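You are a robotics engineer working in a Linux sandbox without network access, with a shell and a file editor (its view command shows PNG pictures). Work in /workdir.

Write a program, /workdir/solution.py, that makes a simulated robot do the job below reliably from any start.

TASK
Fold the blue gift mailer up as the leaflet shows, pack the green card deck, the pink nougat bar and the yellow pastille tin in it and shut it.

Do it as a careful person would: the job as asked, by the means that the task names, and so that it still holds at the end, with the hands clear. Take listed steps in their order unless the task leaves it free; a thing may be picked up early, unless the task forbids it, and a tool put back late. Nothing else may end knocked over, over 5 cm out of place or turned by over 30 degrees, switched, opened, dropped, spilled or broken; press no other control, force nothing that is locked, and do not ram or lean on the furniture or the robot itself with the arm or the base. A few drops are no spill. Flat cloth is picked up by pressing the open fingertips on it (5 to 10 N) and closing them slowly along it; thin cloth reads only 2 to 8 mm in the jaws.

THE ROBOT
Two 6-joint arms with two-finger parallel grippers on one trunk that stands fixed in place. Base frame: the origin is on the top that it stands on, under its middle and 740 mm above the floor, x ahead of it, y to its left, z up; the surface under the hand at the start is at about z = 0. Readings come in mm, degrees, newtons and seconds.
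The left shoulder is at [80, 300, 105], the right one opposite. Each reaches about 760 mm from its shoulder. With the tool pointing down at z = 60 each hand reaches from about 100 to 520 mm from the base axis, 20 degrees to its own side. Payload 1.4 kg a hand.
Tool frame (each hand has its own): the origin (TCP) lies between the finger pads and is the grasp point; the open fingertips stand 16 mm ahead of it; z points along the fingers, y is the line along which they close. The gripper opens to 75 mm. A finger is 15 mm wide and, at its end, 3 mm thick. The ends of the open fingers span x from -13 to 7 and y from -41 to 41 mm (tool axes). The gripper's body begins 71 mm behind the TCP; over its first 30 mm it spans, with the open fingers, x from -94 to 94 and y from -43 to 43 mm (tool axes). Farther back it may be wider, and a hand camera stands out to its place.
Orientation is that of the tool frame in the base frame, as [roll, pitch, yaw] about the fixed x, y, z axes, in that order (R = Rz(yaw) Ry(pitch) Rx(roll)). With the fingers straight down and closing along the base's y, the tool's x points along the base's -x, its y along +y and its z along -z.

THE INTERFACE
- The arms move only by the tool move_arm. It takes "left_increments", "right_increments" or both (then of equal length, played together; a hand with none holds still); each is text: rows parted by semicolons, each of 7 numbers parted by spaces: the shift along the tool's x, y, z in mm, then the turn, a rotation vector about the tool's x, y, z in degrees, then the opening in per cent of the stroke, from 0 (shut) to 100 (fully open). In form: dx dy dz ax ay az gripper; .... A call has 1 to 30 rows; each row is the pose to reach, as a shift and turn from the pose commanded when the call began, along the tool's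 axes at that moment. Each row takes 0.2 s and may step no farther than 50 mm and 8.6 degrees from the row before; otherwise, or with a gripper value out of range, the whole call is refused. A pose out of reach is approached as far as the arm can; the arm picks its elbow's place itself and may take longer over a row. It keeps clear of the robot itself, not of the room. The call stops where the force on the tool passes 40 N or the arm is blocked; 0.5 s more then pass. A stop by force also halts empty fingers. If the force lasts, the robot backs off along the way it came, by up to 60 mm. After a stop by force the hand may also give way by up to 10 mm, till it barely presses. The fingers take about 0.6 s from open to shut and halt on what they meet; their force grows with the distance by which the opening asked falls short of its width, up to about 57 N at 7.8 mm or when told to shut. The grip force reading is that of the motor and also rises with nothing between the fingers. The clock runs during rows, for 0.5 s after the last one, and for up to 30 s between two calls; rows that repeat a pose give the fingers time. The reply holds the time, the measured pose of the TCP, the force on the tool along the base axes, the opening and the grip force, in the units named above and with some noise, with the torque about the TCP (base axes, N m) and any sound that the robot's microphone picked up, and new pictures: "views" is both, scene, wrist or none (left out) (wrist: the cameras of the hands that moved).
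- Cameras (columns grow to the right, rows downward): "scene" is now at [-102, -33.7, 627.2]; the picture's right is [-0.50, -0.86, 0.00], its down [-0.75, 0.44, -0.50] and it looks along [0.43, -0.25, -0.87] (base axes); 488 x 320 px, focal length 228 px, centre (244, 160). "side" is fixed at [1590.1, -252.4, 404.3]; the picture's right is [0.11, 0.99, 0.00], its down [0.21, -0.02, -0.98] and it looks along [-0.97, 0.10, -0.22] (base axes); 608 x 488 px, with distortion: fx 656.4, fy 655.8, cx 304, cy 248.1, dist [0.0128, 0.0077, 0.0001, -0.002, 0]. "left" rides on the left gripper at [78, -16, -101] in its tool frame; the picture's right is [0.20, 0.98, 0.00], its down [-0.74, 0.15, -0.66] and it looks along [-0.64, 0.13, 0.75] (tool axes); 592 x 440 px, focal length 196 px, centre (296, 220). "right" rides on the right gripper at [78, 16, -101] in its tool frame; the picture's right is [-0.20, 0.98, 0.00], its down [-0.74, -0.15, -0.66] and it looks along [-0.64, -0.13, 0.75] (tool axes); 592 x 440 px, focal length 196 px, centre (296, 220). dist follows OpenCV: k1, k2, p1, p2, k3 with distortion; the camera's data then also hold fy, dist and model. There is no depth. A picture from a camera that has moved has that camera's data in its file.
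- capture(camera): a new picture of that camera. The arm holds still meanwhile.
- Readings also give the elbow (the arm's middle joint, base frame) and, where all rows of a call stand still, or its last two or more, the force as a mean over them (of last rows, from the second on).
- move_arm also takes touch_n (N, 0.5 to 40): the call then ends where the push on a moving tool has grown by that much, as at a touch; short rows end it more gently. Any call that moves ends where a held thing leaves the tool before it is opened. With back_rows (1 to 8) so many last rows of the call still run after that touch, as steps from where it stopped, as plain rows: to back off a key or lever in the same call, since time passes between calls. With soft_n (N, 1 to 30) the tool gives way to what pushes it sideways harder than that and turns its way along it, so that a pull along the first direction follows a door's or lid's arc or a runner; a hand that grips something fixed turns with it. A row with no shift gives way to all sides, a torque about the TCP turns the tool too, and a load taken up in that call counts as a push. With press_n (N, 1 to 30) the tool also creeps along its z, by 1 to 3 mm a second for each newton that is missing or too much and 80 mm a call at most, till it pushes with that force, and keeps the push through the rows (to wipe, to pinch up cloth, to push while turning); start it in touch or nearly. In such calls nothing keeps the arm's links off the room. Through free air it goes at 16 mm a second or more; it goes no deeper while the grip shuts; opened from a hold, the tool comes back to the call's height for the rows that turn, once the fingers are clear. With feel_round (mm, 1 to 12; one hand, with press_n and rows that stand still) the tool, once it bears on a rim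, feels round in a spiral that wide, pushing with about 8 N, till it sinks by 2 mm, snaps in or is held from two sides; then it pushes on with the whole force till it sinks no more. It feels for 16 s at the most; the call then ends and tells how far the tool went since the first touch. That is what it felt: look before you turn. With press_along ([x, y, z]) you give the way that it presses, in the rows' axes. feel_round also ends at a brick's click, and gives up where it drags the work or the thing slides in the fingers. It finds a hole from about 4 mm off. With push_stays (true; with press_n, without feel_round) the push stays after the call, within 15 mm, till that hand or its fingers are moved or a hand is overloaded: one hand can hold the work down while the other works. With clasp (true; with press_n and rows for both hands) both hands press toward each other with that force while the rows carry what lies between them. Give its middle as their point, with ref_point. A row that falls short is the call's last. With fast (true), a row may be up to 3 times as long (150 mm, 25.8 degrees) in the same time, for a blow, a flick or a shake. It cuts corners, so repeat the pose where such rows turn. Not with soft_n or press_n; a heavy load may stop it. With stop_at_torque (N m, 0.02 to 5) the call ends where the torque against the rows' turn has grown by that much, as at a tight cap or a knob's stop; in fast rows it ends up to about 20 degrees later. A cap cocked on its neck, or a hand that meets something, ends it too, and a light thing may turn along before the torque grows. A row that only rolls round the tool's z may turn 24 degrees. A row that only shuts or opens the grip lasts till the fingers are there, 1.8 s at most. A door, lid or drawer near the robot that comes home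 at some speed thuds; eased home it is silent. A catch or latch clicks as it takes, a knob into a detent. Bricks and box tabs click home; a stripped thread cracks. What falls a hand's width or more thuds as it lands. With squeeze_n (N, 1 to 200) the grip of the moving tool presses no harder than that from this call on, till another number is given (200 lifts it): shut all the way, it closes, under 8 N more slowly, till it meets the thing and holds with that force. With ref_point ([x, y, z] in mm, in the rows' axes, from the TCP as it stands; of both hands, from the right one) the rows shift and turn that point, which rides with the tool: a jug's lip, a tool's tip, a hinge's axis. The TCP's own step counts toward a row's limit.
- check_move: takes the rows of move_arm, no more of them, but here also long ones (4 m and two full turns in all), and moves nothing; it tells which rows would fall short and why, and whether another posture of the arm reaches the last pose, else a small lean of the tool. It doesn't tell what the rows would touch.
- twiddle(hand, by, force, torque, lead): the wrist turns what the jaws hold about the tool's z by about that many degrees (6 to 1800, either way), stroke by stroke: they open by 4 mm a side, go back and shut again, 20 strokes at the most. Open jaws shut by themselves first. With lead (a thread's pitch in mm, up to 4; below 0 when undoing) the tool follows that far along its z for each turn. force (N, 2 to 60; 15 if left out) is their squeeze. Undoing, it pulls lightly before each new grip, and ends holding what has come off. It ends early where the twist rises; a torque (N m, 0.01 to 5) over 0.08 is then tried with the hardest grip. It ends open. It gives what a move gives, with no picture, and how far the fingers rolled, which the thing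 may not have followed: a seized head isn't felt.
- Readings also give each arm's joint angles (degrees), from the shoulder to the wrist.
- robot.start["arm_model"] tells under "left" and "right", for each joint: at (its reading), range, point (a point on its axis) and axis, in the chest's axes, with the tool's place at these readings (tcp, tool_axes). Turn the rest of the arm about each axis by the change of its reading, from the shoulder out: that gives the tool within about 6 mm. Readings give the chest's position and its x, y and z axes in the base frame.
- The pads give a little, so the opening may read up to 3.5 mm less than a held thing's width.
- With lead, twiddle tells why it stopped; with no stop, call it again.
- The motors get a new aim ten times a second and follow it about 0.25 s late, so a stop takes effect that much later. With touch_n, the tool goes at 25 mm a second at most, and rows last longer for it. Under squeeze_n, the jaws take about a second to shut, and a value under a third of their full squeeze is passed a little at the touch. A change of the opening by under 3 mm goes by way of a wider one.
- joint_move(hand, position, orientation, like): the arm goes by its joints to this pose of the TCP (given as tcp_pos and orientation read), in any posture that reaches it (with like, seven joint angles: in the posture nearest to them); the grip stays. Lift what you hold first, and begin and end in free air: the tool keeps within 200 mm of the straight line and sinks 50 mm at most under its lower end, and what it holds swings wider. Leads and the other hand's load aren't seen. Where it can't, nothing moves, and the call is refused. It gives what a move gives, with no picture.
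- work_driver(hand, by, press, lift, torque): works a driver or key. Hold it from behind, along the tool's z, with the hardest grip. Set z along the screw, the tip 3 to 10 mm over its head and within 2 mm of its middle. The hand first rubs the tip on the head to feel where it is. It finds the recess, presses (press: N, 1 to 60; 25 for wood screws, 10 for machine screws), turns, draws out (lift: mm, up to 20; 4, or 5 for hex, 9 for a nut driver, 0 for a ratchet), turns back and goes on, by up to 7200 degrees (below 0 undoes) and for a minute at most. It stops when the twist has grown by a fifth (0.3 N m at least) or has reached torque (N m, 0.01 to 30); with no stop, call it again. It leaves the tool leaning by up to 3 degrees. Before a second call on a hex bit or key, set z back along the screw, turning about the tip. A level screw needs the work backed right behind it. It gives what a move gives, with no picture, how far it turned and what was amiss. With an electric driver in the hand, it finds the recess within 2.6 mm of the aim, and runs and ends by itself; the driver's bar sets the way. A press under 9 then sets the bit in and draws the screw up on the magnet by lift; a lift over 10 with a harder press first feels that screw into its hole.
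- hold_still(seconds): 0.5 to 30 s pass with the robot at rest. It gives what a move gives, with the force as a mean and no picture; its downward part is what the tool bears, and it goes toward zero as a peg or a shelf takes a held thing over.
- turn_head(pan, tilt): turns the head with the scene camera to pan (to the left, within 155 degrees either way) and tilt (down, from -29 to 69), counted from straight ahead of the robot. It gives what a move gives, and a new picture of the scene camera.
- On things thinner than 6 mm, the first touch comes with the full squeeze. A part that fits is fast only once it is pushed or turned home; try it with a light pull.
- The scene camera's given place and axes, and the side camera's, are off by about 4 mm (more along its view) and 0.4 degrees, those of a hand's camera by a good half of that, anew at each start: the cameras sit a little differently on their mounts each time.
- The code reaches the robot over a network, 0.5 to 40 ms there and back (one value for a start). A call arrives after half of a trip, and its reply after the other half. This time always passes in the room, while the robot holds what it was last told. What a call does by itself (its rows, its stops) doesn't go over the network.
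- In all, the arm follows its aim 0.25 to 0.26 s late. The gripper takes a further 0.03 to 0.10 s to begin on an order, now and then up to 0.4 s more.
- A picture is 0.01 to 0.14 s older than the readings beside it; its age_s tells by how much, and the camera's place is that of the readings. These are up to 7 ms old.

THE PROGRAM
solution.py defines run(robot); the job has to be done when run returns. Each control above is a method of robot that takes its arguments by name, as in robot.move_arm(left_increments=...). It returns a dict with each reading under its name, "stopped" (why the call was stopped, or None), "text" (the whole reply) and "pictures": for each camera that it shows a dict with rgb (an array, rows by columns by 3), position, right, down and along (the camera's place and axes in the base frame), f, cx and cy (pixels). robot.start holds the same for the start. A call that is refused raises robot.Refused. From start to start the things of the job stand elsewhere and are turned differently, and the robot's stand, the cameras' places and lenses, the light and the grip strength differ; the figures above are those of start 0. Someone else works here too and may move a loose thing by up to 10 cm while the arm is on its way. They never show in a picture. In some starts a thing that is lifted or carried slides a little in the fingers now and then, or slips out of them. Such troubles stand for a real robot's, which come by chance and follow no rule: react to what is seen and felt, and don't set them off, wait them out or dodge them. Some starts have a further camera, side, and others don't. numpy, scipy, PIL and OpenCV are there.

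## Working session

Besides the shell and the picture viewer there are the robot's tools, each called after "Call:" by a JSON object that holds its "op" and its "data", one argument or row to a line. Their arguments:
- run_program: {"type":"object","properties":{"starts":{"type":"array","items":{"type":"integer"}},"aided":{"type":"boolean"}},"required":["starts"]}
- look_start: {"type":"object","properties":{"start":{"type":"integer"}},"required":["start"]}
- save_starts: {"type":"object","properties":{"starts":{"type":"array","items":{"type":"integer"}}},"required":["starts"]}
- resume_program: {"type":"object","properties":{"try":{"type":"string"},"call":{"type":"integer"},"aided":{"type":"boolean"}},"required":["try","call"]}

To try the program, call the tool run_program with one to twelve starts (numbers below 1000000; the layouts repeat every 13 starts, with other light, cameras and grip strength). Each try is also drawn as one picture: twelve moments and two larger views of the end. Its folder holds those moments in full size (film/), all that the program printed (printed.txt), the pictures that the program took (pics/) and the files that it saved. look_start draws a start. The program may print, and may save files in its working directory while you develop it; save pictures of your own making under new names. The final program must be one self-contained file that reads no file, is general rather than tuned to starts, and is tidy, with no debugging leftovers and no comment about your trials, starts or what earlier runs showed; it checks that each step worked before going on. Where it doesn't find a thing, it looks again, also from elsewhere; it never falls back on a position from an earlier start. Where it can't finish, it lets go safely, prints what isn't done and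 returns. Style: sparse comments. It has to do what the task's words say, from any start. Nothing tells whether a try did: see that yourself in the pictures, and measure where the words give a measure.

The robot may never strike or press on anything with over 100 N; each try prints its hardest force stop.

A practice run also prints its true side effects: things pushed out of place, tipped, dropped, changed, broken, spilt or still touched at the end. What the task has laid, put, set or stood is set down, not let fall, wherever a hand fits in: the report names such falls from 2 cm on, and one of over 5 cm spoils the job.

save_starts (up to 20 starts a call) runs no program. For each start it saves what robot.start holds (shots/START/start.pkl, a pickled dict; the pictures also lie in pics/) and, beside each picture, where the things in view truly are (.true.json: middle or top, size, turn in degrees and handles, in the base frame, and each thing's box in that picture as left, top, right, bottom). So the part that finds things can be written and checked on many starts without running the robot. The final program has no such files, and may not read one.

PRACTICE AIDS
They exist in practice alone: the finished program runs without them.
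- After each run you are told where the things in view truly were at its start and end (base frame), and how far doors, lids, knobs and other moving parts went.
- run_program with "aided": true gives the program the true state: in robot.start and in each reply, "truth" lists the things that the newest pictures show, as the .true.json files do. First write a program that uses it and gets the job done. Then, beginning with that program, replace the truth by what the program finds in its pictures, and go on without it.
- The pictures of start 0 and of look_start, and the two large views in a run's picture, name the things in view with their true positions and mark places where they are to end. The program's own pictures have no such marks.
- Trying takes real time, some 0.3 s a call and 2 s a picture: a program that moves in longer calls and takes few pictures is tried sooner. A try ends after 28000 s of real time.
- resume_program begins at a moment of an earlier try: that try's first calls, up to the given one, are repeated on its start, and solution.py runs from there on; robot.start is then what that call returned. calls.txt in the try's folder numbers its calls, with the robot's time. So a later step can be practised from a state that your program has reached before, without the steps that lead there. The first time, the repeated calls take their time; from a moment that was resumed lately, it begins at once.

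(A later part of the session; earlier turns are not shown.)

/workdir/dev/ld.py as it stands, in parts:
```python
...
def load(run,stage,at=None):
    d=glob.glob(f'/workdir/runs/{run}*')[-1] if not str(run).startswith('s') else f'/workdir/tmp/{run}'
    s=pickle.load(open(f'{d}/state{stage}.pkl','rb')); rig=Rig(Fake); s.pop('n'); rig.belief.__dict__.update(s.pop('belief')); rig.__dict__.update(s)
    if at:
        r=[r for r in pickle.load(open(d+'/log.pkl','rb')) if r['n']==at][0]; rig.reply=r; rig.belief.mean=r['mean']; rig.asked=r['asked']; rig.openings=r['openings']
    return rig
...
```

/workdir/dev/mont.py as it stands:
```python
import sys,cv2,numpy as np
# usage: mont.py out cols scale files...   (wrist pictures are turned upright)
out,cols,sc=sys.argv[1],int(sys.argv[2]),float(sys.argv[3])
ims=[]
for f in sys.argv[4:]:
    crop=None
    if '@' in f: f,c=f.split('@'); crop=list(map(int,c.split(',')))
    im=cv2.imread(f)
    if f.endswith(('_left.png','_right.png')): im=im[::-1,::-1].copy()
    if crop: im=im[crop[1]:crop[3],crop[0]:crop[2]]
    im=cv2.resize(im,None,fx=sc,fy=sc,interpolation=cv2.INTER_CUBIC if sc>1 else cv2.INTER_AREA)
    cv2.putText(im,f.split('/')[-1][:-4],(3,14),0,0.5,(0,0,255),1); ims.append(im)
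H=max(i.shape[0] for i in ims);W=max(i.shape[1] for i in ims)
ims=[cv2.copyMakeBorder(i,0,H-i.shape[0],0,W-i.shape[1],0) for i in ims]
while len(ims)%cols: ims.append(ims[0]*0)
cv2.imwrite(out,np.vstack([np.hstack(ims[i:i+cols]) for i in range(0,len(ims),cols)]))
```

View /workdir/runs/081_start49/film.png

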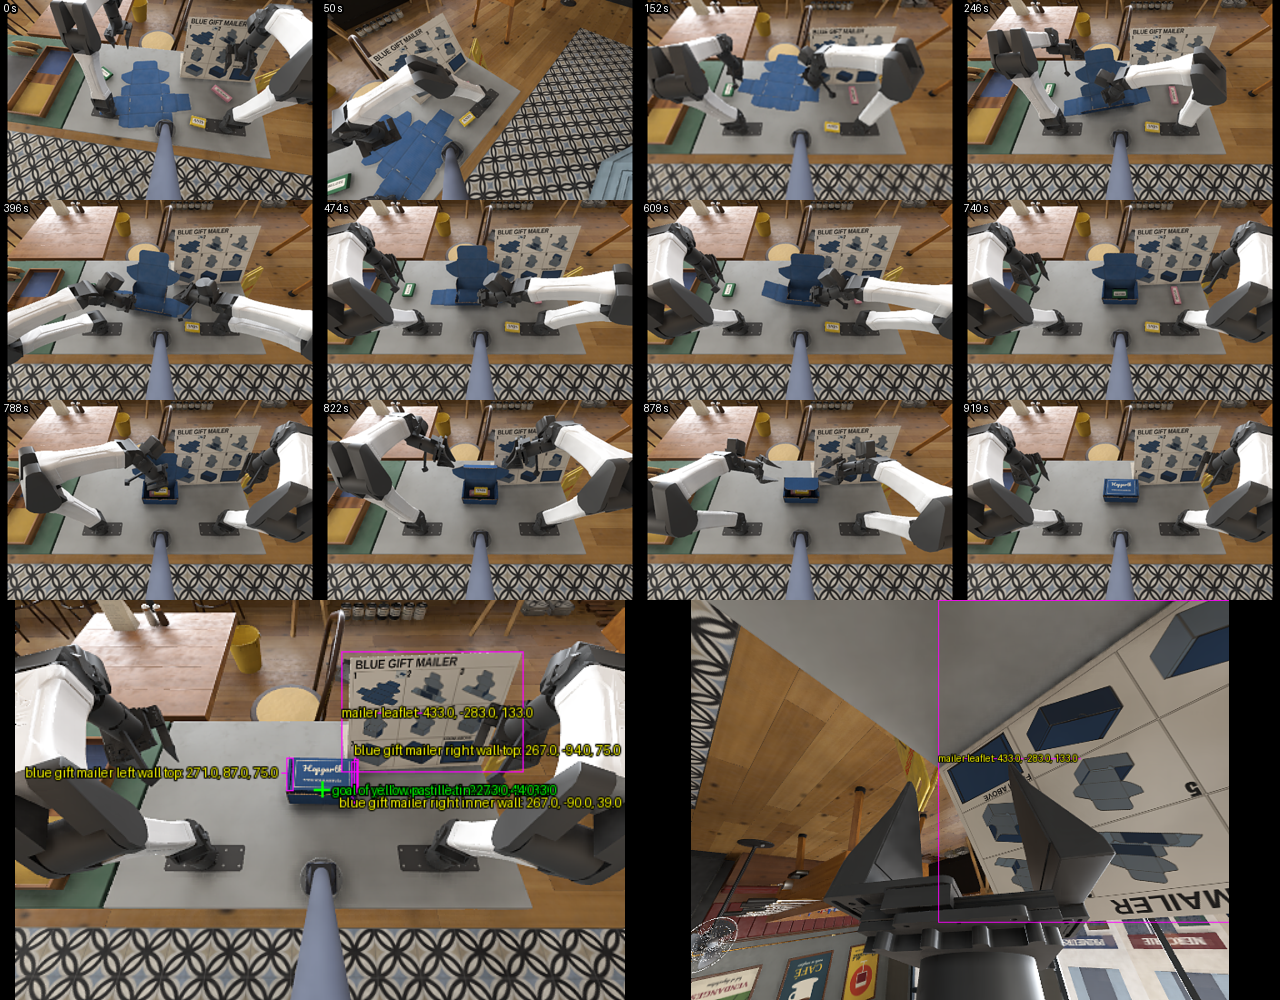

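```bash
cd /workdir && cat src/d_start.py
```

```text
# ---------------------------------------------------------------- finding and shifting things

HEAD = (0, 62)
SLIDE_DRAG = 5.0
FLAT = np.vstack([SAMPLES[::3], cuboid(range(-60, 61, 40), range(-100, 281, 40), (PIVOT,))])


def survey(rig):
    """Draws the arms back and finds the blank, the table, the leaflet and the items."""
    rig.move({hand: [Step(np.r_[rig.asked[hand][0], REST[1:]], STROKE, 200), Step(REST, speed=200)] for hand in HANDS})
    for hand in HANDS:
        rig.anchor(hand)
    view = locate_blank(rig)
    locate_leaflet(rig)
    views, close = [view], []
    for hand in HANDS:
        close += calibrate(rig, hand)
        for pan in (-50 * SIGN[hand], HEAD[0]):
            views += rig.call("turn_head", pan=pan, tilt=HEAD[1])
        rig.travel(hand, REST)
    rig.table = find_table([rig.belief.mount(view) for view in views], rig.belief.panels())
    note_items(rig, [rig.belief.mount(view) for view in close + views])


def locate_blank(rig):
    for pan, tilt in (HEAD, (-35, 55), (35, 55)):
        view, = rig.call("turn_head", pan=pan, tilt=tilt)
        pose, share = find_blank(view)
        rig.belief.expect_box(pose, 10)
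        if share > 0.35 and rig.belief.fit([view]) > 0.6:
            if (pan, tilt) != HEAD:
                rig.call("turn_head", pan=HEAD[0], tilt=HEAD[1])
            return view
    raise Trouble("the mailer is not in sight")


def locate_leaflet(rig):
    def find(pan):
        return find_leaflet(rig.call("turn_head", pan=pan, tilt=HEAD[1])[0], rig.belief.panels())

    for pan in (HEAD[0], -140, 140):
        if (leaflet := find(pan)) is not None and (
                leaflet := find(np.clip(heading(leaflet[:, 3]), -140, 140))) is not None:
            rig.fixtures = [*BODY, (leaflet @ shift(z=-60), LEAFLET_HALF + 60 * Z)]
            break
    rig.call("turn_head", pan=HEAD[0], tilt=HEAD[1])


def span(crease, low, high):
    return [{crease: angle} for angle in range(low, high + 1, 4)]


def check(rig, *cameras, moved=0.0, spans=()):
    """Brings the mailer's place and angles up to date. Each span lists angles that some creases may have."""
    belief, views, fits = rig.belief, rig.look(*cameras), []
    belief.cov[PLACE, PLACE] += np.diag([1, 1, 0.16]) * moved ** 2
    mean, cov = belief.mean.copy(), belief.cov.copy()
    for reach in (0, 30, 120, 280):
        if reach:
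            views += [] if any(view.name == "scene" for view in views) else rig.look("scene")
            belief.mean, belief.cov = np.r_[mean[:ANGLES.start], belief.mean[ANGLES]], cov.copy()
            head, = [belief.mount(view) for view in views if view.name == "scene"]
            belief.expect_box(find_moved(head, belief, reach), 6)
        for guesses in spans:
            views = [belief.mount(view) for view in views] if reach else views
            angles = max(guesses, key=lambda guess: likeness(views, belief.panels(guess), list(guess)[-1]))
            for crease, angle in angles.items():
                belief.expect(crease, angle, 4)
        fits.append((belief.fit(views) - min(reach, 120) / 1000, belief.mean, belief.cov))
        if fits[-1][0] > 0.78:
            break
    share, belief.mean, belief.cov = max(fits, key=lambda fit: fit[0])
    if share < 0.5:
        belief.mean, belief.cov = mean, cov
        raise Trouble("the mailer is not as it should be")
    return views


def gauge(rig, crease, limits, *cameras):
    check(rig, *cameras, moved=2, spans=[span(crease, *limits)])
    return rig.belief.angles[crease]


def calibrate(rig, hand):
    """Learns an arm's errors from pictures of the blank taken in different postures."""
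    edges = apply(rig.belief.box, SAMPLES[::10])
    clearance, options, views = rig.room(hand, STROKE, floor=35), [], []
    for x, y, z, azimuth, lean, spin in rig.random.uniform((-200, -200, 70, 0, 0, 0), (200, 200, 130, 360, 40, 360),
                                                           (2500, 6)):
        pose = tool(edges.mean(0) + [x, y, z], azimuth, lean, spin)
        rays = apply(inv(pose), edges) - [77, 0, -117]
        worth = ((rays @ [-0.64, 0, 0.75] > 0.68 * norm(rays, axis=1)) / norm(rays, axis=1)).sum()
        options.append((worth, pose))
    options = [(worth, solve(hand, pose)[0]) for worth, pose in sorted(options, key=lambda option: -option[0])[:1000]
               if rig.ease(hand, [pose], clearance) > 12]
    for _ in options[:3]:
        taken = [REST] + [view.joints[hand] for view in views]
        rig.travel(hand, max(options, key=lambda o: o[0] ** 2 * min(100, *norm(o[1] - taken, axis=1)))[1])
        views += check(rig, hand)
    if views:
        find_fingertips(rig.belief, views)
    return views


def note_items(rig, views):
    for view, name in itertools.product(views, ITEMS):
        pose = None if name in rig.packed else find_item(view, name, rig.table)
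        if pose is not None:
            rig.items[name] = pose


def seek(rig, name):
    """Looks for an item with the head, and then with the hands' cameras all round."""
    rig.items.pop(name, None)
    for swing in (REST[0], -60, 10, 45):
        for hand in HANDS:
            joints = np.r_[swing, REST[1:]]
            if rig.room(hand, STROKE)(joints) > 5:
                rig.travel(hand, joints, STROKE)
        for camera in ("scene", *HANDS):
            note_items(rig, rig.look(camera))
            if name in rig.items:
                return
    raise Trouble(f"the {name} is not in sight")


GRASPS = [turn(azimuth * Z) @ tool((-10, 0, 5), 0, lean, 180) for lean in (0, 15, -15, 30) for azimuth in (0, 180)]
END_GRASPS = [shift(x) @ grasp for grasp in GRASPS for x in (-18, 18)]


def handling_ease(rig, hand, name, pose):
    if solve(hand, pose)[1] < -5:
        return -100
    clearance = rig.room(hand, ITEMS[name][1] + 12, rig.obstacles(skip=[name]), REST, floor=-32, berth=4)
    return rig.ease(hand, [shift(z=height) @ pose for height in (0, 60)], clearance)


def pick(rig, name, grasps=GRASPS, later_ease=lambda hand, grasp: np.inf):
    """Takes an item off the table and returns the hand that has it."""
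    def ease(option):
        least = min(12, handling_ease(rig, option[0], name, pose @ grasps[option[1]]))
        return min(least, later_ease(option[0], grasps[option[1]]) if least > -10 else -200) - 6 * misses[option]

    width, misses = ITEMS[name][1], Counter()
    for spare in (16, 16, 9, 16, 9, 6):
        if name not in rig.items:
            seek(rig, name)
        pose = rig.items[name]
        near = sorted(HANDS, key=lambda hand: norm(pose[:3, 3] - shoulder(hand)))
        _, (hand, index) = rig.best([(hand, index) for index in range(len(grasps)) for hand in near], ease)
        grasp = grasps[index]
        rig.travel(OTHER[hand], REST)
        rig.travel(hand, shift(z=55) @ pose @ grasp, STROKE)
        seen = find_item(rig.look(hand)[0], name, rig.table)
        misses[hand, index] += 1
        if seen is None:
            del rig.items[name]
            continue
        rig.items[name] = seen = seen @ turn(180 * Z * (seen[:, 0] @ pose[:, 0] < 0))
        if norm((seen - pose)[:3, 3]) > 25 or rig.ease(hand, [seen @ grasp, shift(z=50) @ seen @ grasp]) < 0:
            continue
        with contextlib.suppress(Trouble):
            rig.go(hand, Step(shift(z=25) @ seen @ grasp, width + spare), Step(seen @ grasp, speed=60, wait=0.2),
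                   Step(opening=0, wait=1), Step(shift(z=50) @ seen @ grasp), squeeze_n=30)
        del rig.items[name]
        if holds(rig, hand, name):
            rig.loads[hand], rig.grasps[hand] = name, grasp
            return hand
        rig.go(hand, Step(opening=width + spare), Step(shift(z=55) @ seen @ grasp))
        note_items(rig, rig.look(hand))
    raise Trouble(f"the {name} could not be picked up")


def holds(rig, hand, name):
    return bool(rig.openings[hand] == 0 and abs(rig.width(hand) - ITEMS[name][1] + 1) < 6)


def set_down(rig, hand, pose, over, gap):
    """Takes a hand's load down to a pose from one over it and lets go there. Returns whether it got there."""
    name = rig.loads[hand]
    try:
        rig.travel(hand, over)
        if holds(rig, hand, name):
            rig.go(hand, Step(shift(z=12) @ pose), Step(shift(z=-1.5) @ pose, speed=30))
    except Trouble:
        if holds(rig, hand, name) and norm((rig.pose(hand) - pose)[:3, 3]) > 20:
            raise
    arrived = holds(rig, hand, name)
    del rig.loads[hand]
    rig.go(hand, Step(opening=ITEMS[name][1] + gap, wait=0.6), *map(Step, (shift(z=14) @ pose, over) * arrived))
    return arrived


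def inside_table(rig, points):
    return sample(rig.table, cells(points))


def fixture_gap(rig, points):
    return min([norm(np.maximum(abs(apply(inv(pose), points)) - half, 0), axis=1).min()
                for pose, half in rig.fixtures[len(BODY):]], default=np.inf)


def feet_gap(points):
    return norm((points - FEET[:, None])[..., :2], axis=2).min()


def distances(outlines):
    free = np.ones(GRID.shape[:2], np.uint8)
    for outline in outlines:
        cv2.fillConvexPoly(free, cv2.convexHull(np.int32(np.round(cells(outline)))), 0)
    return CELL * ndimage.distance_transform_edt(free)


def parking_places(rig, name, origin, outlines):
    """Free poses for an item outside these outlines, the better ones first."""
    away = distances(outlines + [cuboid((-45, 45), (-45, 45), (0,)) + foot for foot in FEET]
                     + [apply(pose, item_corners(other)) for other, pose in rig.items.items() if other != name])
    rim = cuboid((-0.5, 0, 0.5), (-0.5, 0.5), (0,)) * ITEMS[name]
    spots = GRID[::4, ::4][(away[::4, ::4] > 45) & (rig.table[::4, ::4] > 45)]
    spots = spots[norm((spots - FEET[1:, None]) / [170, 215, 1], axis=2).min(0) > 1]
    spots = spots[np.argsort(norm(spots - origin[:3, 3], axis=1) - 4 * np.minimum(inside_table(rig, spots), 120))]
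    places = [planar(x, y, yaw) for x, y, _ in spots for yaw in range(0, 360, 30)]
    places = [place for place in places if sample(away, cells(apply(place, rim)), 99).min() > 25
              and fixture_gap(rig, apply(place, item_corners(name))) > 15]
    return sorted(places, key=lambda place: inside_table(rig, apply(place, rim)).min() < 30)


def parking_ease(rig, name, places, hand, grasp):
    """The best of these places for a hand with its ease. A hand had better not reach across behind the mast."""
    return rig.best(places, lambda place: handling_ease(rig, hand, name, place @ grasp)
                    - 20 * (place[0, 3] < 80 and SIGN[hand] * place[1, 3] > 0), 16)


def park(rig, hand, places):
    name, grasp = rig.loads[hand], rig.grasps[hand]
    _, place = parking_ease(rig, name, places, hand, grasp)
    if set_down(rig, hand, place @ grasp, shift(z=50) @ place @ grasp, 16):
        rig.items[name] = place


def clear_area(rig, boxes):
    """Sets aside the items that lie in the work areas or where the flat blank would be at any of these poses."""
    outlines = rig.work_areas + [apply(box, panel[3]) for box in boxes for panel in PANELS.values()]
    away = distances(outlines)
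    for name in list(ITEMS) * 3:
        if name not in rig.items:
            seek(rig, name)
        if sample(away, cells(apply(rig.items[name], item_corners(name))), 99).min() < 15:
            places = parking_places(rig, name, rig.items[name], outlines)
            park(rig, pick(rig, name, GRASPS + END_GRASPS, lambda *grip: parking_ease(rig, name, places, *grip)[0]), places)


def rim_points(angles):
    panels = fold(angles)
    return np.vstack([apply(panels[name], SAMPLES[OWNERS == index][::3]) for index, name in enumerate(PANELS)])


def slide_way(rig, goal):
    """Poses on a way for the mailer that keeps it off the leaflet, the robot's feet and the table's edge."""
    start, shape = rig.belief.box, rim_points(rig.belief.angles)

    def way(bow):
        return [shift(*4 * share * (1 - share) * bow) @ blend(start, goal, share) for share in np.linspace(0, 1, 17)]

    def margins(box):
        points = apply(box, shape)
        return [fixture_gap(rig, points), feet_gap(points),
                inside_table(rig, apply(box, [30 * Y]))[0]]

    def cost(bow):
        sweep = np.array([apply(box, FLAT) for box in way(bow)])
        return (norm(bow) + 40 * sum(norm(sweep - pose[:3, 3], axis=2).min() < 70 for pose in rig.items.values())
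                + sum(np.maximum(needed - margins(box), 0) @ [5, 3, 3] for box in way(bow)))

    needed = np.min([(20, 80, 90), margins(start), margins(goal)], 0)
    return way(min(cuboid(range(-120, 121, 30), range(-120, 121, 30), (0,)), key=cost))


def dabbing(hand, point):
    """A pose that presses a fingertip on a point from straight under the wrist, as far as reach allows."""
    reach = (point - shoulder(hand))[:2]
    return tool(point, heading(reach), np.interp(norm(reach), (170, 260, 450, 620), (0, 12, 12, 35)), 180)


def best_stroke(rig, way):
    """Poses by hand for the longest part of a way along which two fingertips can lead the blank."""
    spots = [(0, 0), (0, -95), (0, 100), (0, 180), (0, 265)]
    spots += [(s * x, y) for x, y in ((130, 0), (210, 0), (112, -88), (112, 88), (110, 185)) for s in (1, -1)]
    tracks = {}
    for hand, spot in itertools.product(HANDS, spots):
        clearance = rig.room(hand, 0, rig.fixtures, REST, floor=-20)
        tracks[hand, spot] = list(itertools.takewhile(
            lambda pose: (inside_table(rig, pose[None, :3, 3])[0] > 25
                          and rig.ease(hand, [pose, shift(z=40) @ pose], clearance) > 8),
            [dabbing(hand, apply(box, [*spot, CARD])) for box in way]))

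    def stroke(pair):
        def apart(poses):
            clearance = rig.room("left", 0, [], rig.belief.aim("right", poses[1])[0], floor=-50)
            return clearance(rig.belief.aim("left", poses[0])[0]) > 35
        return list(itertools.takewhile(apart, zip(*[tracks[key] for key in zip(HANDS, pair)])))

    pairs = sorted(itertools.permutations(spots, 2), key=lambda pair: -norm(np.subtract(*pair)))
    _, pair = rig.best([pair for pair in pairs if norm(np.subtract(*pair)) > 200], lambda p: len(stroke(p)), len(way))
    return dict(zip(HANDS, zip(*stroke(pair))))


def slide(rig, goal, ease):
    """Slides the flat blank with a fingertip of each hand until the work is about as easy as at the goal."""
    for stroke in range(8):
        if way_length(rig.belief.box, goal) < 25 and ease(rig.belief.box) > min(14, ease(goal)) - 2 - stroke:
            return
        way = slide_way(rig, goal)
        clear_area(rig, way)
        tracks, plans = best_stroke(rig, way), {}
        if len(tracks.get("left", ())) < 2:
            break
        for hand in HANDS:
            if rig.ease(OTHER[hand], tracks[OTHER[hand]][:1], rig.room(OTHER[hand], 0, [], floor=-50)) < 30:
                rig.travel(hand, REST)
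        for hand in HANDS:
            rig.travel(hand, shift(z=35) @ tracks[hand][0], 0)
        check(rig, *HANDS, moved=1)
        if norm((rig.belief.box - way[0])[:3, 3]) > 10:
            continue
        for hand, poses in tracks.items():
            rig.press(hand, poses[0], CARD, 7)
            pulls = [SLIDE_DRAG * (b - a)[:3, 3] / (norm((b - a)[:3, 3]) + 0.01) for a, b in zip(poses, poses[1:])]
            plans[hand] = [Step(rig.pushing(hand, pose, pull - 8 * Z), speed=70) for pose, pull in zip(poses[1:], pulls)]
        with contextlib.suppress(Trouble):
            rig.move(plans)
        last = sum(norm(poses - rig.pose(hand), axis=(1, 2)) for hand, poses in tracks.items()).argmin()
        rig.belief.expect_box(way[last], 12)
        rig.move({hand: [Step(poses[last]), Step(shift(z=40) @ poses[last])] for hand, poses in tracks.items()})
        check(rig, "scene", *HANDS)
    raise Trouble("the blank could not be slid to where both hands reach it")
```

```bash
cd /workdir && cat dev/trace.py; grep -v '^ *[0-9]* *\(move\|joint\)' runs/081_start39/out.txt | cut -c1-220 | sed -n 1,60p
```

```text
# ================= development tracing (not part of the final program)
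import pickle, time, traceback, os, functools
np.set_printoptions(precision=1, suppress=True, linewidth=220)
DEV = dict(out=None, truth={}, n=0, log=[], depth=0, ims=[], dir='.', first=0, last=99, state=None)
def say(*a): print(' ' * DEV['depth'] + ' '.join(map(str, a)), file=DEV['out'], flush=True)
def short(n): return ''.join(w[0] for w in n.split()) if ' ' in n else n[0].upper()
TRUE_NAMES = {'front wall': 'front', 'back wall': 'back', 'tuck flap': 'tuck', 'lid tuck': 'tuck'}
for _s in HANDS: TRUE_NAMES.update({f'{_s} outer wall': f'{_s} outer', f'{_s} wall top': f'{_s} top', f'{_s} inner wall': f'{_s} inner', f'front {_s} ear': f'{_s} front ear', f'back {_s} ear': f'{_s} back ear', f'{_s} lid wing': f'{_s} wing', f'lid {_s} wing': f'{_s} wing'})
def true_line(rig):
    T, B = DEV['truth'], rig.belief; b = T.get('base'); o = []
    if b and 'centre' in b: o.append('box %s err %s z%.0f t%s' % (B.mean[PLACE], np.r_[B.mean[PLACE][:2] - b['centre'][:2], wrap(B.mean[PLACE][2] - b['yaw'])], b['centre'][2], b.get('tilt')))
    if (type(rig.robot).__name__ == 'Sim'): o[-1:] = ['box %s t%s' % (B.mean[PLACE], b['tilt'])] + ['%s%s' % (h[0], (inv(B.box) @ rig.pose(h) - inv(planar(*b['centre'][:2], b['yaw'])) @ rig.robot.body(h + 'tip'))[:3, 3]) for h in HANDS if rig.asked[h][0] > 0]
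    for c in CREASES:
        t = T.get(c, {}).get('now', np.nan)
        if abs(t) > 2 or abs(B.angles[c]) > 2: o.append('%s %.0f/%.0f' % (short(c), B.angles[c], t))
    return ' '.join(o)
_call, _fit = Rig.call, Belief.fit
def call(self, control, **k):
    v = _call(self, control, **k); r = self.reply; DEV['n'] += 1; DEV['rig'] = self
    for t in r.get('truth') or []:
        n = t['name'].replace('blue gift mailer', '').strip() or 'base'; DEV['truth'][TRUE_NAMES.get(n, n)] = t
    odd = {a: b for a, b in r.items() if 'reach' in a or a in ('sound', 'heard') or 'leant' in a or a == 'stopped' and b}
    if odd: say('!!', DEV['n'], *[a[:5] + ' ' + str(b).replace('the arm would ', '') for a, b in odd.items()])
    if control == 'move_arm' and DEV.get('moves'):
        T = DEV['truth']; b = T.get('base', {}); old = DEV.setdefault('old', {}); ch = ['%s%.0f' % (short(c), T[c]['now']) for c in CREASES if 'now' in T.get(c, {}) and abs(T[c]['now'] - old.get(c, 0)) > 1.5 and not old.update({c: T[c]['now']})]
        say('m', DEV['n'], 't%.0f' % r['clock'], *['%s d%s F%s o%.1f' % (h[0], (self.pose(h) - self.goal(h))[:3, 3].round().astype(int), self.force(h).round().astype(int), self.width(h)) for h in HANDS if h + '_increments' in k or DEV['moves'] == 2], '|', *['%.0f' % x for x in (*b.get('centre', ()), b.get('yaw', 0), b.get('tilt') or 0)], *ch)
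    if not (type(self.robot).__name__ == 'Sim'): DEV['log'].append(dict(r, n=DEV['n'], mean=self.belief.mean.copy(), cov=self.belief.cov.copy() if v else None, asked=dict(self.asked), openings=dict(self.openings), more=dict(items=dict(self.items), loads=dict(self.loads), packed=list(self.packed), clicks=self.clicks, grasps=dict(self.grasps), work_areas=self.work_areas), pictures={a.name: r['pictures'][a.name] for a in v}))
    return v
def fit(self, views):
    m = _fit(self, views); say('fit', DEV['n'], ''.join(v.name[0] for v in views), '%.2f' % m, true_line(DEV['rig']))
    for v in views:
        im = v.rgb[..., ::-1].astype(np.uint8).copy(); im[cv2.morphologyEx(v.hidden, cv2.MORPH_GRADIENT, np.ones((2, 2))) > 0] = (0, 255, 255); px, n, *_ = self.contour(v)
        if len(px):
            for p, f in zip(px, self.edge_offsets(v, px, n, np.full(len(px), 2.5))[1]): cv2.circle(im, tuple(np.round(p).astype(int)), 1, (0, 255, 0) if f else (0, 0, 255), -1)
        cv2.imwrite('%s/ov_%03d_%s.jpg' % (DEV['dir'], DEV['n'], v.name[0]), im if v.name == 'scene' else im[::-1, ::-1])
    return m
Rig.call, Belief.fit = call, fit
def brief(a):
    if isinstance(a, Stage): return ''
    if isinstance(a, np.ndarray) and a.shape == (4, 4): return str(np.r_[a[:3, 3], heading(a[:, 0])].round())
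    if isinstance(a, list) and len(a) > 5 or getattr(a, 'ndim', 0) > 2: return '..'
    if isinstance(a, (list, tuple)): return '(' + ','.join(map(brief, a[:3])) + ')'
    return '%.1f' % a if isinstance(a, float) else '' if callable(a) else str(a)[:30]
def traced(f):
    @functools.wraps(f)
    def g(rig, *a, **k):
        say('>', f.__name__, *map(brief, a), 'call', DEV['n'], 't%.0f' % rig.reply['clock']); DEV['depth'] += 1
        try: r = f(rig, *a, **k)
        finally: DEV['depth'] -= 1
        if r is not None and not callable(r): say('<', f.__name__, brief(r))
        if (type(rig.robot).__name__ == 'Sim'):
            h = {k: round(v) for k, v in rig.robot.hits.items() if v > 1}; rig.robot.hits.clear()
            if h: say('  hits', h)
        return r
    return g
for _n, _f in list(globals().items()):
    if type(_f).__name__ == 'function' and _f.__code__.co_varnames[:1] == ('rig',) and _n not in ('true_line', 'best_place', 'lid_place', 'bend_place', 'front_place', 'grips_card', 'locked', 'carry_out', 'parking_places', 'park', 'back_off', 'withdraw', 'fold_side', 'work_place', 'side_place', 'pinch', 'bear_evenly', 'place_near', 'check', 'holds', 'inside_table', 'fixture_gap', 'note_items', 'slide_way', 'clear_area', 'locate_blank', 'best_stroke', 'set_aside', 'let_go', 'pin_down', 'holding', 'free_places', 'take_front', 'behind_wing', 'behind_corner', 'flattest', 'swing_back') and 'ease' not in _n: globals()[_n] = traced(_f)
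def told(f):
    def g(rig, *a):
        try: return f(rig, *a)
        except Exception as e: say('RETRY', [f'{f.name}:{f.lineno}' for f in traceback.extract_tb(e.__traceback__) if f.name not in ('g', 'go', 'move', '<lambda>')], str(e)[:150], true_line(rig)); raise
    return g
recover = told(recover)
def run(robot):
    global ATTEMPTS; ATTEMPTS = DEV.get('tries') or ATTEMPTS
    DEV['out'] = DEV['out'] or open(DEV['dir'] + '/out.txt', 'w'); rig = DEV['rig'] = Rig(robot)
    if DEV['state']:
        s = pickle.loads(DEV['state']); DEV['n'] = s.pop('n'); rig.belief.__dict__.update(s.pop('belief')); rig.__dict__.update(s)
    try:
        for i, stage in enumerate(STAGES):
            if not DEV['first'] <= i <= DEV['last']: continue
            t = time.process_time(); say('==', i, stage.name)
            if m := carry_out(rig, stage._replace(work=told(stage.work))): raise Trouble(m)
            say('== done', i, 'call', DEV['n'], 't%.0f' % rig.reply['clock'], 'cpu%.0f' % (time.process_time() - t))
            s = {k: v for k, v in rig.__dict__.items() if k not in ('robot', 'reply')}; s.update(belief=rig.belief.__dict__, n=DEV['n']); pickle.dump(s, open(f"{DEV['dir']}/state{i + 1}.pkl", 'wb'))
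            if (type(robot).__name__ == 'Sim'): pickle.dump(robot.__dict__, open(f"{DEV['dir']}/sim{i + 1}.pkl", 'wb'))
        say('ALL DONE')
    except Exception as e: say('FAILED', [f'{f.name}:{f.lineno}' for f in traceback.extract_tb(e.__traceback__) if f.name != 'g'], repr(e)); print('failed')
    finally:
        say('end', 't%.1f' % rig.reply['clock'], {k: round(v) for k, v in vars(robot).get('hits', {}).items() if v > 1}, true_line(rig)); say('items', *[(t.get('centre'), t.get('yaw'), t.get('tilt')) for k, t in DEV['truth'].items() if k in ITEMS])
        if DEV['log']: pickle.dump(DEV['log'], open('log.pkl', 'wb'))
_near = best_place
def best_place(*a):
    t = time.process_time(); p = _near(*a); say('near', brief(p), '%.0fs' % (time.process_time() - t), 'ease %.0f' % a[-2](p)); return p
_move = Rig.move
def move(self, plans, **k):
    if DEV.get('moves') != 3 or any(s.goal is not None and s.goal.ndim == 1 for p in plans.values() for s in p): return _move(self, plans, **k)
    for steps in itertools.zip_longest(*plans.values(), fillvalue=Step()): _move(self, {h: [s] for h, s in zip(plans, steps)}, **k)
Rig.move = move
== 0 find the mailer
m 1 t2 l d[0 1 2] F[-1  0 -1] o74.9 r d[ 0  1 -1] F[ 1 -1  1] o74.9 | 360 -104 2 152 0
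fit 4 s 0.99 box [ 367.2 -101.9  151.9] err [ 7.2  2.1 -0.1] z2 t0
> locate_leaflet call 4 t5
> calibrate left call 7 t12
 m 8 t19 l d[-2 -1  0] F[-2  4 -1] o74.9 | 360 -104 2 152 0
 fit 9 l 0.94 box [ 366.3 -101.8  152. ] err [6.3 2.2 0. ] z2 t0
 m 10 t23 l d[ 0  1 -1] F[-1  4 -1] o74.9 | 360 -104 2 152 0
 fit 11 l 0.99 box [ 365.3 -101.5  152. ] err [ 5.3  2.5 -0. ] z2 t0
 m 12 t27 l d[ 0  0 -1] F[ 0 -2  0] o74.9 | 360 -104 2 152 0
 fit 13 l 0.96 box [ 365.8 -101.4  151.8] err [ 5.8  2.6 -0.2] z2 t0
< calibrate (<<run_path>.View object at 0x7,<<run_path>.View object at 0x7,<<run_path>.View object at 0x7)
m 16 t35 l d[ 1  0 -1] F[-2 -1 -2] o74.9 | 360 -104 2 152 0
> calibrate right call 16 t35
 m 17 t40 r d[1 0 0] F[ 2 -1  0] o74.9 | 360 -104 2 152 0
 fit 18 r 0.97 box [ 364.5 -102.   151.8] err [ 4.5  2.  -0.2] z2 t0
 m 19 t47 r d[0 1 0] F[-1 -1 -1] o74.9 | 360 -104 2 152 0
 m 20 t48 r d[ 0  0 -1] F[2 0 1] o74.9 | 360 -104 2 152 0
 fit 21 r 0.96 box [ 363.9 -102.4  151.7] err [ 3.9  1.6 -0.3] z2 t0
 m 22 t51 r d[1 0 0] F[0 2 0] o74.9 | 360 -104 2 152 0
 fit 23 r 0.98 box [ 362.9 -102.9  151.8] err [ 2.9  1.1 -0.2] z2 t0
< calibrate (<<run_path>.View object at 0x7,<<run_path>.View object at 0x7,<<run_path>.View object at 0x7)
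m 26 t58 r d[ 0 -1 -1] F[0 0 0] o74.9 | 360 -104 2 152 0
== done 0 call 26 t58 cpu11
== 1 fold the front wall up
near [219.   8.   0. -87.] 0s ease 32
near [ 310.  -51.    0. -107.] 24s ease 19
> pick pink nougat bar ..  call 26 t58
 m 27 t92 r d[1 0 0] F[0 2 1] o74.9 | 360 -104 2 152 0
 m 29 t97 r d[ 0 -1 -1] F[ 0  0 -2] o35.5 | 360 -104 2 152 0
< pick right
> set_down right [ 496. -437.    5.   60.] [ 496. -437.   55.   60.] 16 call 29 t97
 m 30 t104 r d[0 0 0] F[ 4 -1  1] o35.5 | 360 -104 2 152 0
 m 31 t105 r d[-1  1 -1] F[2 0 0] o35.5 | 360 -104 2 152 0
 m 32 t107 r d[-1  1  1] F[0 1 0] o35.5 | 360 -104 2 152 0
 m 33 t109 r d[0 0 0] F[-4  2 -1] o52.3 | 360 -104 2 152 0
< set_down True
> pick yellow pastille tin ..  call 33 t109
 m 34 t113 r d[-1 -1 -1] F[2 1 1] o52.3 | 360 -104 2 152 0
 m 35 t116 l d[0 0 1] F[1 0 1] o74.9 | 360 -104 2 152 0
 m 37 t122 l d[1 1 0] F[ 0  0 -1] o0.0 | 360 -104 2 152 0
 m 38 t124 l d[0 0 0] F[-1 -1 -1] o65.9 | 360 -104 2 152 0
 > seek yellow pastille tin call 39 t124
  m 40 t128 l d[-2  0  0] F[ 0  0 -1] o74.9 | 360 -104 2 152 0
  m 41 t129 r d[0 0 0] F[0 0 0] o74.9 | 360 -104 2 152 0
  m 45 t132 l d[-1 -1  0] F[1 0 1] o74.9 | 360 -104 2 152 0
  m 46 t134 r d[-1 -1  1] F[ 1 -2  2] o74.9 | 360 -104 2 152 0
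  m 50 t138 l d[ 0 -1  2] F[0 1 0] o74.9 | 360 -104 2 152 0
  m 51 t141 r d[-1  1 -1] F[1 0 0] o74.9 | 360 -104 2 152 0
  m 55 t144 l d[-1  0 -1] F[ 0  0 -2] o74.9 | 360 -104 2 152 0
  m 56 t146 r d[ 1  1 -1] F[-1 -1 -1] o74.9 | 360 -104 2 152 0
RETRY ['raise_front:1461', 'clear_area:1245', 'pick:1142', 'seek:1119'] the yellow pastille tin is not in sight box [ 363.1 -102.6  151.8] err [ 3.1  1.4 -0.2] z2 t0
> recover  call 59 t146
 m 60 t149 l d[-1  0 -1] F[0 0 1] o74.9 | 360 -104 2 152 0
 m 61 t150 r d[0 0 0] F[0 1 0] o74.9 | 360 -104 2 152 0
 m 62 t153 l d[0 1 1] F[-1 -1 -1] o74.9 | 360 -104 2 152 0
 m 63 t156 r d[ 1 -2  0] F[ 2 -1  1] o74.9 | 360 -104 2 152 0
 fit 66 slr 0.99 box [ 362.8 -105.5  151.7] err [ 2.8 -1.5 -0.3] z2 t0
near [218.  10.   0. -88.] 0s ease 32
near [ 310.  -55.    0. -109.] 22s ease 19
```

```bash
cd /workdir && cat dev/ld.py; ls runs/081_start39/pics | head -60 | tr '\n' ' '; python - <<'E'
import pickle
L=pickle.load(open('runs/081_start39/log.pkl','rb'))
for r in L:
    if 26<=r['n']<=44 and r.get('truth'):
        print(r['n'],list(r['pictures']),[(t['centre'],t.get('yaw'),t.get('tilt')) for t in r['truth'] if 'tin' in t['name']], {k[:3]:v[:2,3].round() for k,v in r['more']['items'].items()})
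E
grep -n "def find_item" -A42 src/b_see.py
```

```text
exec(open('/workdir/dev/ex.py').read())
import pickle,glob
def load(run,stage,at=None):
    d=glob.glob(f'/workdir/runs/{run}*')[-1] if not str(run).startswith('s') else f'/workdir/tmp/{run}'
    s=pickle.load(open(f'{d}/state{stage}.pkl','rb')); rig=Rig(Fake); s.pop('n'); rig.belief.__dict__.update(s.pop('belief')); rig.__dict__.update(s)
    if at:
        r=[r for r in pickle.load(open(d+'/log.pkl','rb')) if r['n']==at][0]; rig.reply=r; rig.belief.mean=r['mean']; rig.asked=r['asked']; rig.openings=r['openings']
    return rig
def views_at(run,stage,n):
    rig=load(run,stage,n); r=rig.reply; st=[{h:f(h) for h in HANDS} for f in(rig.joints,rig.width)]
    return rig,[rig.belief.mount(View(k,p,*st,r['more']['loads'])) for k,p in r['pictures'].items()]
000_left.json 000_left.png 000_right.json 000_right.png 000_scene.json 000_scene.png 000_side.json 000_side.png 004_scene.json 004_scene.png 005_scene.json 005_scene.png 006_scene.json 006_scene.png 007_scene.json 007_scene.png 010_left.json 010_left.png 012_left.json 012_left.png 015_left.json 015_left.png 016_scene.json 016_scene.png 017_scene.json 017_scene.png 021_right.json 021_right.png 025_right.json 025_right.png 027_right.json 027_right.png 028_scene.json 028_scene.png 029_scene.json 029_scene.png 033_right.json 033_right.png 043_left.json 043_left.png 047_left.json 047_left.png 051_scene.json 051_scene.png 052_left.json 052_left.png 053_right.json 053_right.png 056_scene.json 056_scene.png 057_left.json 057_left.png 058_right.json 058_right.png 061_scene.json 061_scene.png 062_left.json 062_left.png 063_right.json 063_right.png 26 [] [([129.0, 108.0, 8.0], 101.0, 0)] {}
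27 [] [([129.0, 108.0, 8.0], 101.0, 0)] {'gre': array([ 376., -505.]), 'pin': array([  85., -112.]), 'yel': array([132., 110.])}
28 ['right'] [([129.0, 108.0, 8.0], 101.0, 0)] {'gre': array([ 376., -505.]), 'pin': array([  85., -112.]), 'yel': array([132., 110.])}
29 [] [([129.0, 108.0, 8.0], 101.0, 0)] {'gre': array([ 376., -505.]), 'pin': array([  86., -105.]), 'yel': array([132., 110.])}
30 [] [([129.0, 108.0, 8.0], 101.0, 0)] {'gre': array([ 376., -505.]), 'yel': array([132., 110.])}
31 [] [([129.0, 108.0, 8.0], 101.0, 0)] {'gre': array([ 376., -505.]), 'yel': array([132., 110.])}
32 [] [([129.0, 108.0, 8.0], 101.0, 0)] {'gre': array([ 376., -505.]), 'yel': array([132., 110.])}
33 [] [([129.0, 108.0, 8.0], 101.0, 0)] {'gre': array([ 376., -505.]), 'yel': array([132., 110.])}
34 [] [([129.0, 108.0, 8.0], 101.0, 0)] {'gre': array([ 376., -505.]), 'yel': array([132., 110.]), 'pin': array([ 500., -430.])}
35 [] [([178.0, 119.0, 8.0], 97.0, 0)] {'gre': array([ 376., -505.]), 'yel': array([132., 110.]), 'pin': array([ 500., -430.])}
36 ['left'] [([178.0, 119.0, 8.0], 97.0, 0)] {'gre': array([ 376., -505.]), 'yel': array([132., 110.]), 'pin': array([ 500., -430.])}
37 [] [([164.0, 121.0, 25.0], 99.0, 90)] {'gre': array([ 376., -505.]), 'yel': array([148., 114.]), 'pin': array([ 500., -430.])}
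38 [] [([164.0, 121.0, 25.0], 99.0, 90)] {'gre': array([ 376., -505.]), 'pin': array([ 500., -430.])}
39 ['left'] [([164.0, 121.0, 25.0], 99.0, 90)] {'gre': array([ 376., -505.]), 'pin': array([ 500., -430.])}
40 [] [([164.0, 121.0, 25.0], 99.0, 90)] {'gre': array([ 376., -505.]), 'pin': array([ 500., -430.])}
41 [] [([164.0, 121.0, 25.0], 99.0, 90)] {'gre': array([ 376., -505.]), 'pin': array([ 500., -430.])}
42 ['scene'] [([164.0, 121.0, 25.0], 99.0, 90)] {'gre': array([ 376., -505.]), 'pin': array([ 500., -430.])}
43 ['left'] [([164.0, 121.0, 25.0], 99.0, 90)] {'gre': array([ 376., -505.]), 'pin': array([ 501., -424.])}
44 ['right'] [([164.0, 121.0, 25.0], 99.0, 90)] {'gre': array([ 376., -505.]), 'pin': array([ 501., -424.])}
350:def find_item(view, name, table):
351-    """Pose of an item on the table in a view, or None. A purer colour parts it from things of like hue."""
352-    top = view.cover([GRID[(table > 0) & (table < 10)][::3]])
353-    masks = [item_mask(view, name, purity) for purity in (0.7, 1, 1.5, 2.1)]
354-    finds = [(misfit, pose) for mask in masks + [masks[0] & top] for misfit, pose in match_item(view, name, mask)
355-             if sample(table, cells(apply(pose, item_corners(name)))).any()]
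356-    return min(finds + [(1.0, None)], key=lambda find: find[0])[1]
357-
358-
359-def match_item(view, name, mask):
360-    """Misfits and poses for the patches of a mask that might be the item with its light label."""
361-    length, width, height = ITEMS[name]
362-    count, labels = cv2.connectedComponents(cv2.dilate(mask, np.ones((3, 3), np.uint8)))
363-    plain = (np.ptp(view.colour, axis=2) < 0.14 * view.colour.max(2)) | (view.blue > 0.5)
364-    for label in np.nonzero(np.bincount(labels[mask > 0], minlength=count) > 25)[0]:
365-        hull = cv2.convexHull(np.argwhere((labels == label) & (mask > 0))[:, ::-1].astype(np.int32))
366-        rays = np.c_[(hull[:, 0] - view.centre) / view.focal, np.ones(len(hull))] @ view.pose[:3, :3].T
367-        if rays[:, 2].max() > -0.15:
368-            continue
369-        ground = view.pose[:2, 3] + rays[:, :2] * (height / 2 - view.pose[2, 3]) / rays[:, 2:]
370-        middle, sides, yaw = cv2.minAreaRect(ground.astype(np.float32))
371-        if not (0.6 * length < max(sides) < length + 35 and 0.6 * width < min(sides) < width + 35):
372-            continue
373-        blob = cv2.fillConvexPoly(np.zeros_like(mask), hull, 1)
374-        ring = cv2.dilate(blob, np.ones((11, 11), np.uint8)) > cv2.dilate(blob, np.ones((5, 5), np.uint8))
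375-        if plain[ring].mean() < 0.5:
376-            continue
377-        rim = np.argwhere((blob > cv2.erode(blob, np.ones((3, 3), np.uint8))) & (mask > view.hidden))[:, ::-1]
378-        if len(rim) < 0.3 * cv2.arcLength(hull, True):
379-            continue
380-        rim = rim[::1 + len(rim) // 150]
381-        scale = np.sqrt(blob.sum())
382-
383-        def misfit(place):
384-            edge = cv2.convexHull(view.project(apply(planar(*place), item_corners(name))).astype(np.float32))[:, 0]
385-            normals = (np.roll(edge, -1, 0) - edge)[:, ::-1] * [1, -1]
386-            normals /= norm(normals, axis=1)[:, None]
387-            outside = (rim @ normals.T - (edge * normals).sum(1)).max(1) + 0.5
388-            return np.log1p((outside / (1 + 0.02 * scale)) ** 2).mean()
389-
390-        for start in ([*middle, yaw], [*middle, yaw + 90]):
391-            simplex = start + np.vstack([np.zeros(3), 6 * np.eye(3)])
392-            found = minimize(misfit, start, method="Nelder-Mead", options={"initial_simplex": simplex, "xatol": 0.1})
```

```bash
cd /workdir && sed -n 330,349p src/b_see.py; sed -n 392,402p src/b_see.py; rm -f tmp/a.png; python dev/mont.py tmp/a.png 3 0.8 runs/081_start39/pics/043_left.png runs/081_start39/pics/047_left.png runs/081_start39/pics/051_scene.png
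```

```text
    if norm(moved[0] - moved[1]) < 5:
        belief.learn(hand, lambda e: (predict(e) - seen).ravel(), 0.6)
    return moved


# Hue range, least saturation and least brightness of each item's colour.
HUES = {"green card deck": (115, 172, 0.22, 25), "pink nougat bar": (322, 362, 0.14, 60),
        "yellow pastille tin": (39, 64, 0.3, 60)}


def item_corners(name):
    return cuboid((-0.5, 0.5), (-0.5, 0.5), (0, 1)) * ITEMS[name]


def item_mask(view, name, purity=1.0):
    low, high, saturation, brightness = HUES[name]
    h, s, v = cv2.split(cv2.cvtColor(view.colour, cv2.COLOR_RGB2HSV))
    return (((h - low) % 360 < high - low) & (s > purity * saturation) & (v > brightness)).astype(np.uint8)


            found = minimize(misfit, start, method="Nelder-Mead", options={"initial_simplex": simplex, "xatol": 0.1})
            pose = planar(*found.x)
            label = view.project(apply(pose, cuboid(np.linspace(-0.25, 0.25, 7), (-0.12, 0, 0.12), (1,)) * ITEMS[name]))
            whole = view.cover([apply(pose, item_corners(name))]) > view.hidden
            bare = (whole > blob).sum() / (whole.sum() + 1)
            yield found.fun + sample(mask, label).mean() + bare + 1 - plain[ring].mean(), pose


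# The leaflet's face in a frame under the middle of its lower edge, with y to its back.
LEAFLET_HALF = np.array([210.0, 152, 6])
LEAFLET_FACE = turn(55 * X) @ shift(y=LEAFLET_HALF[1])
```

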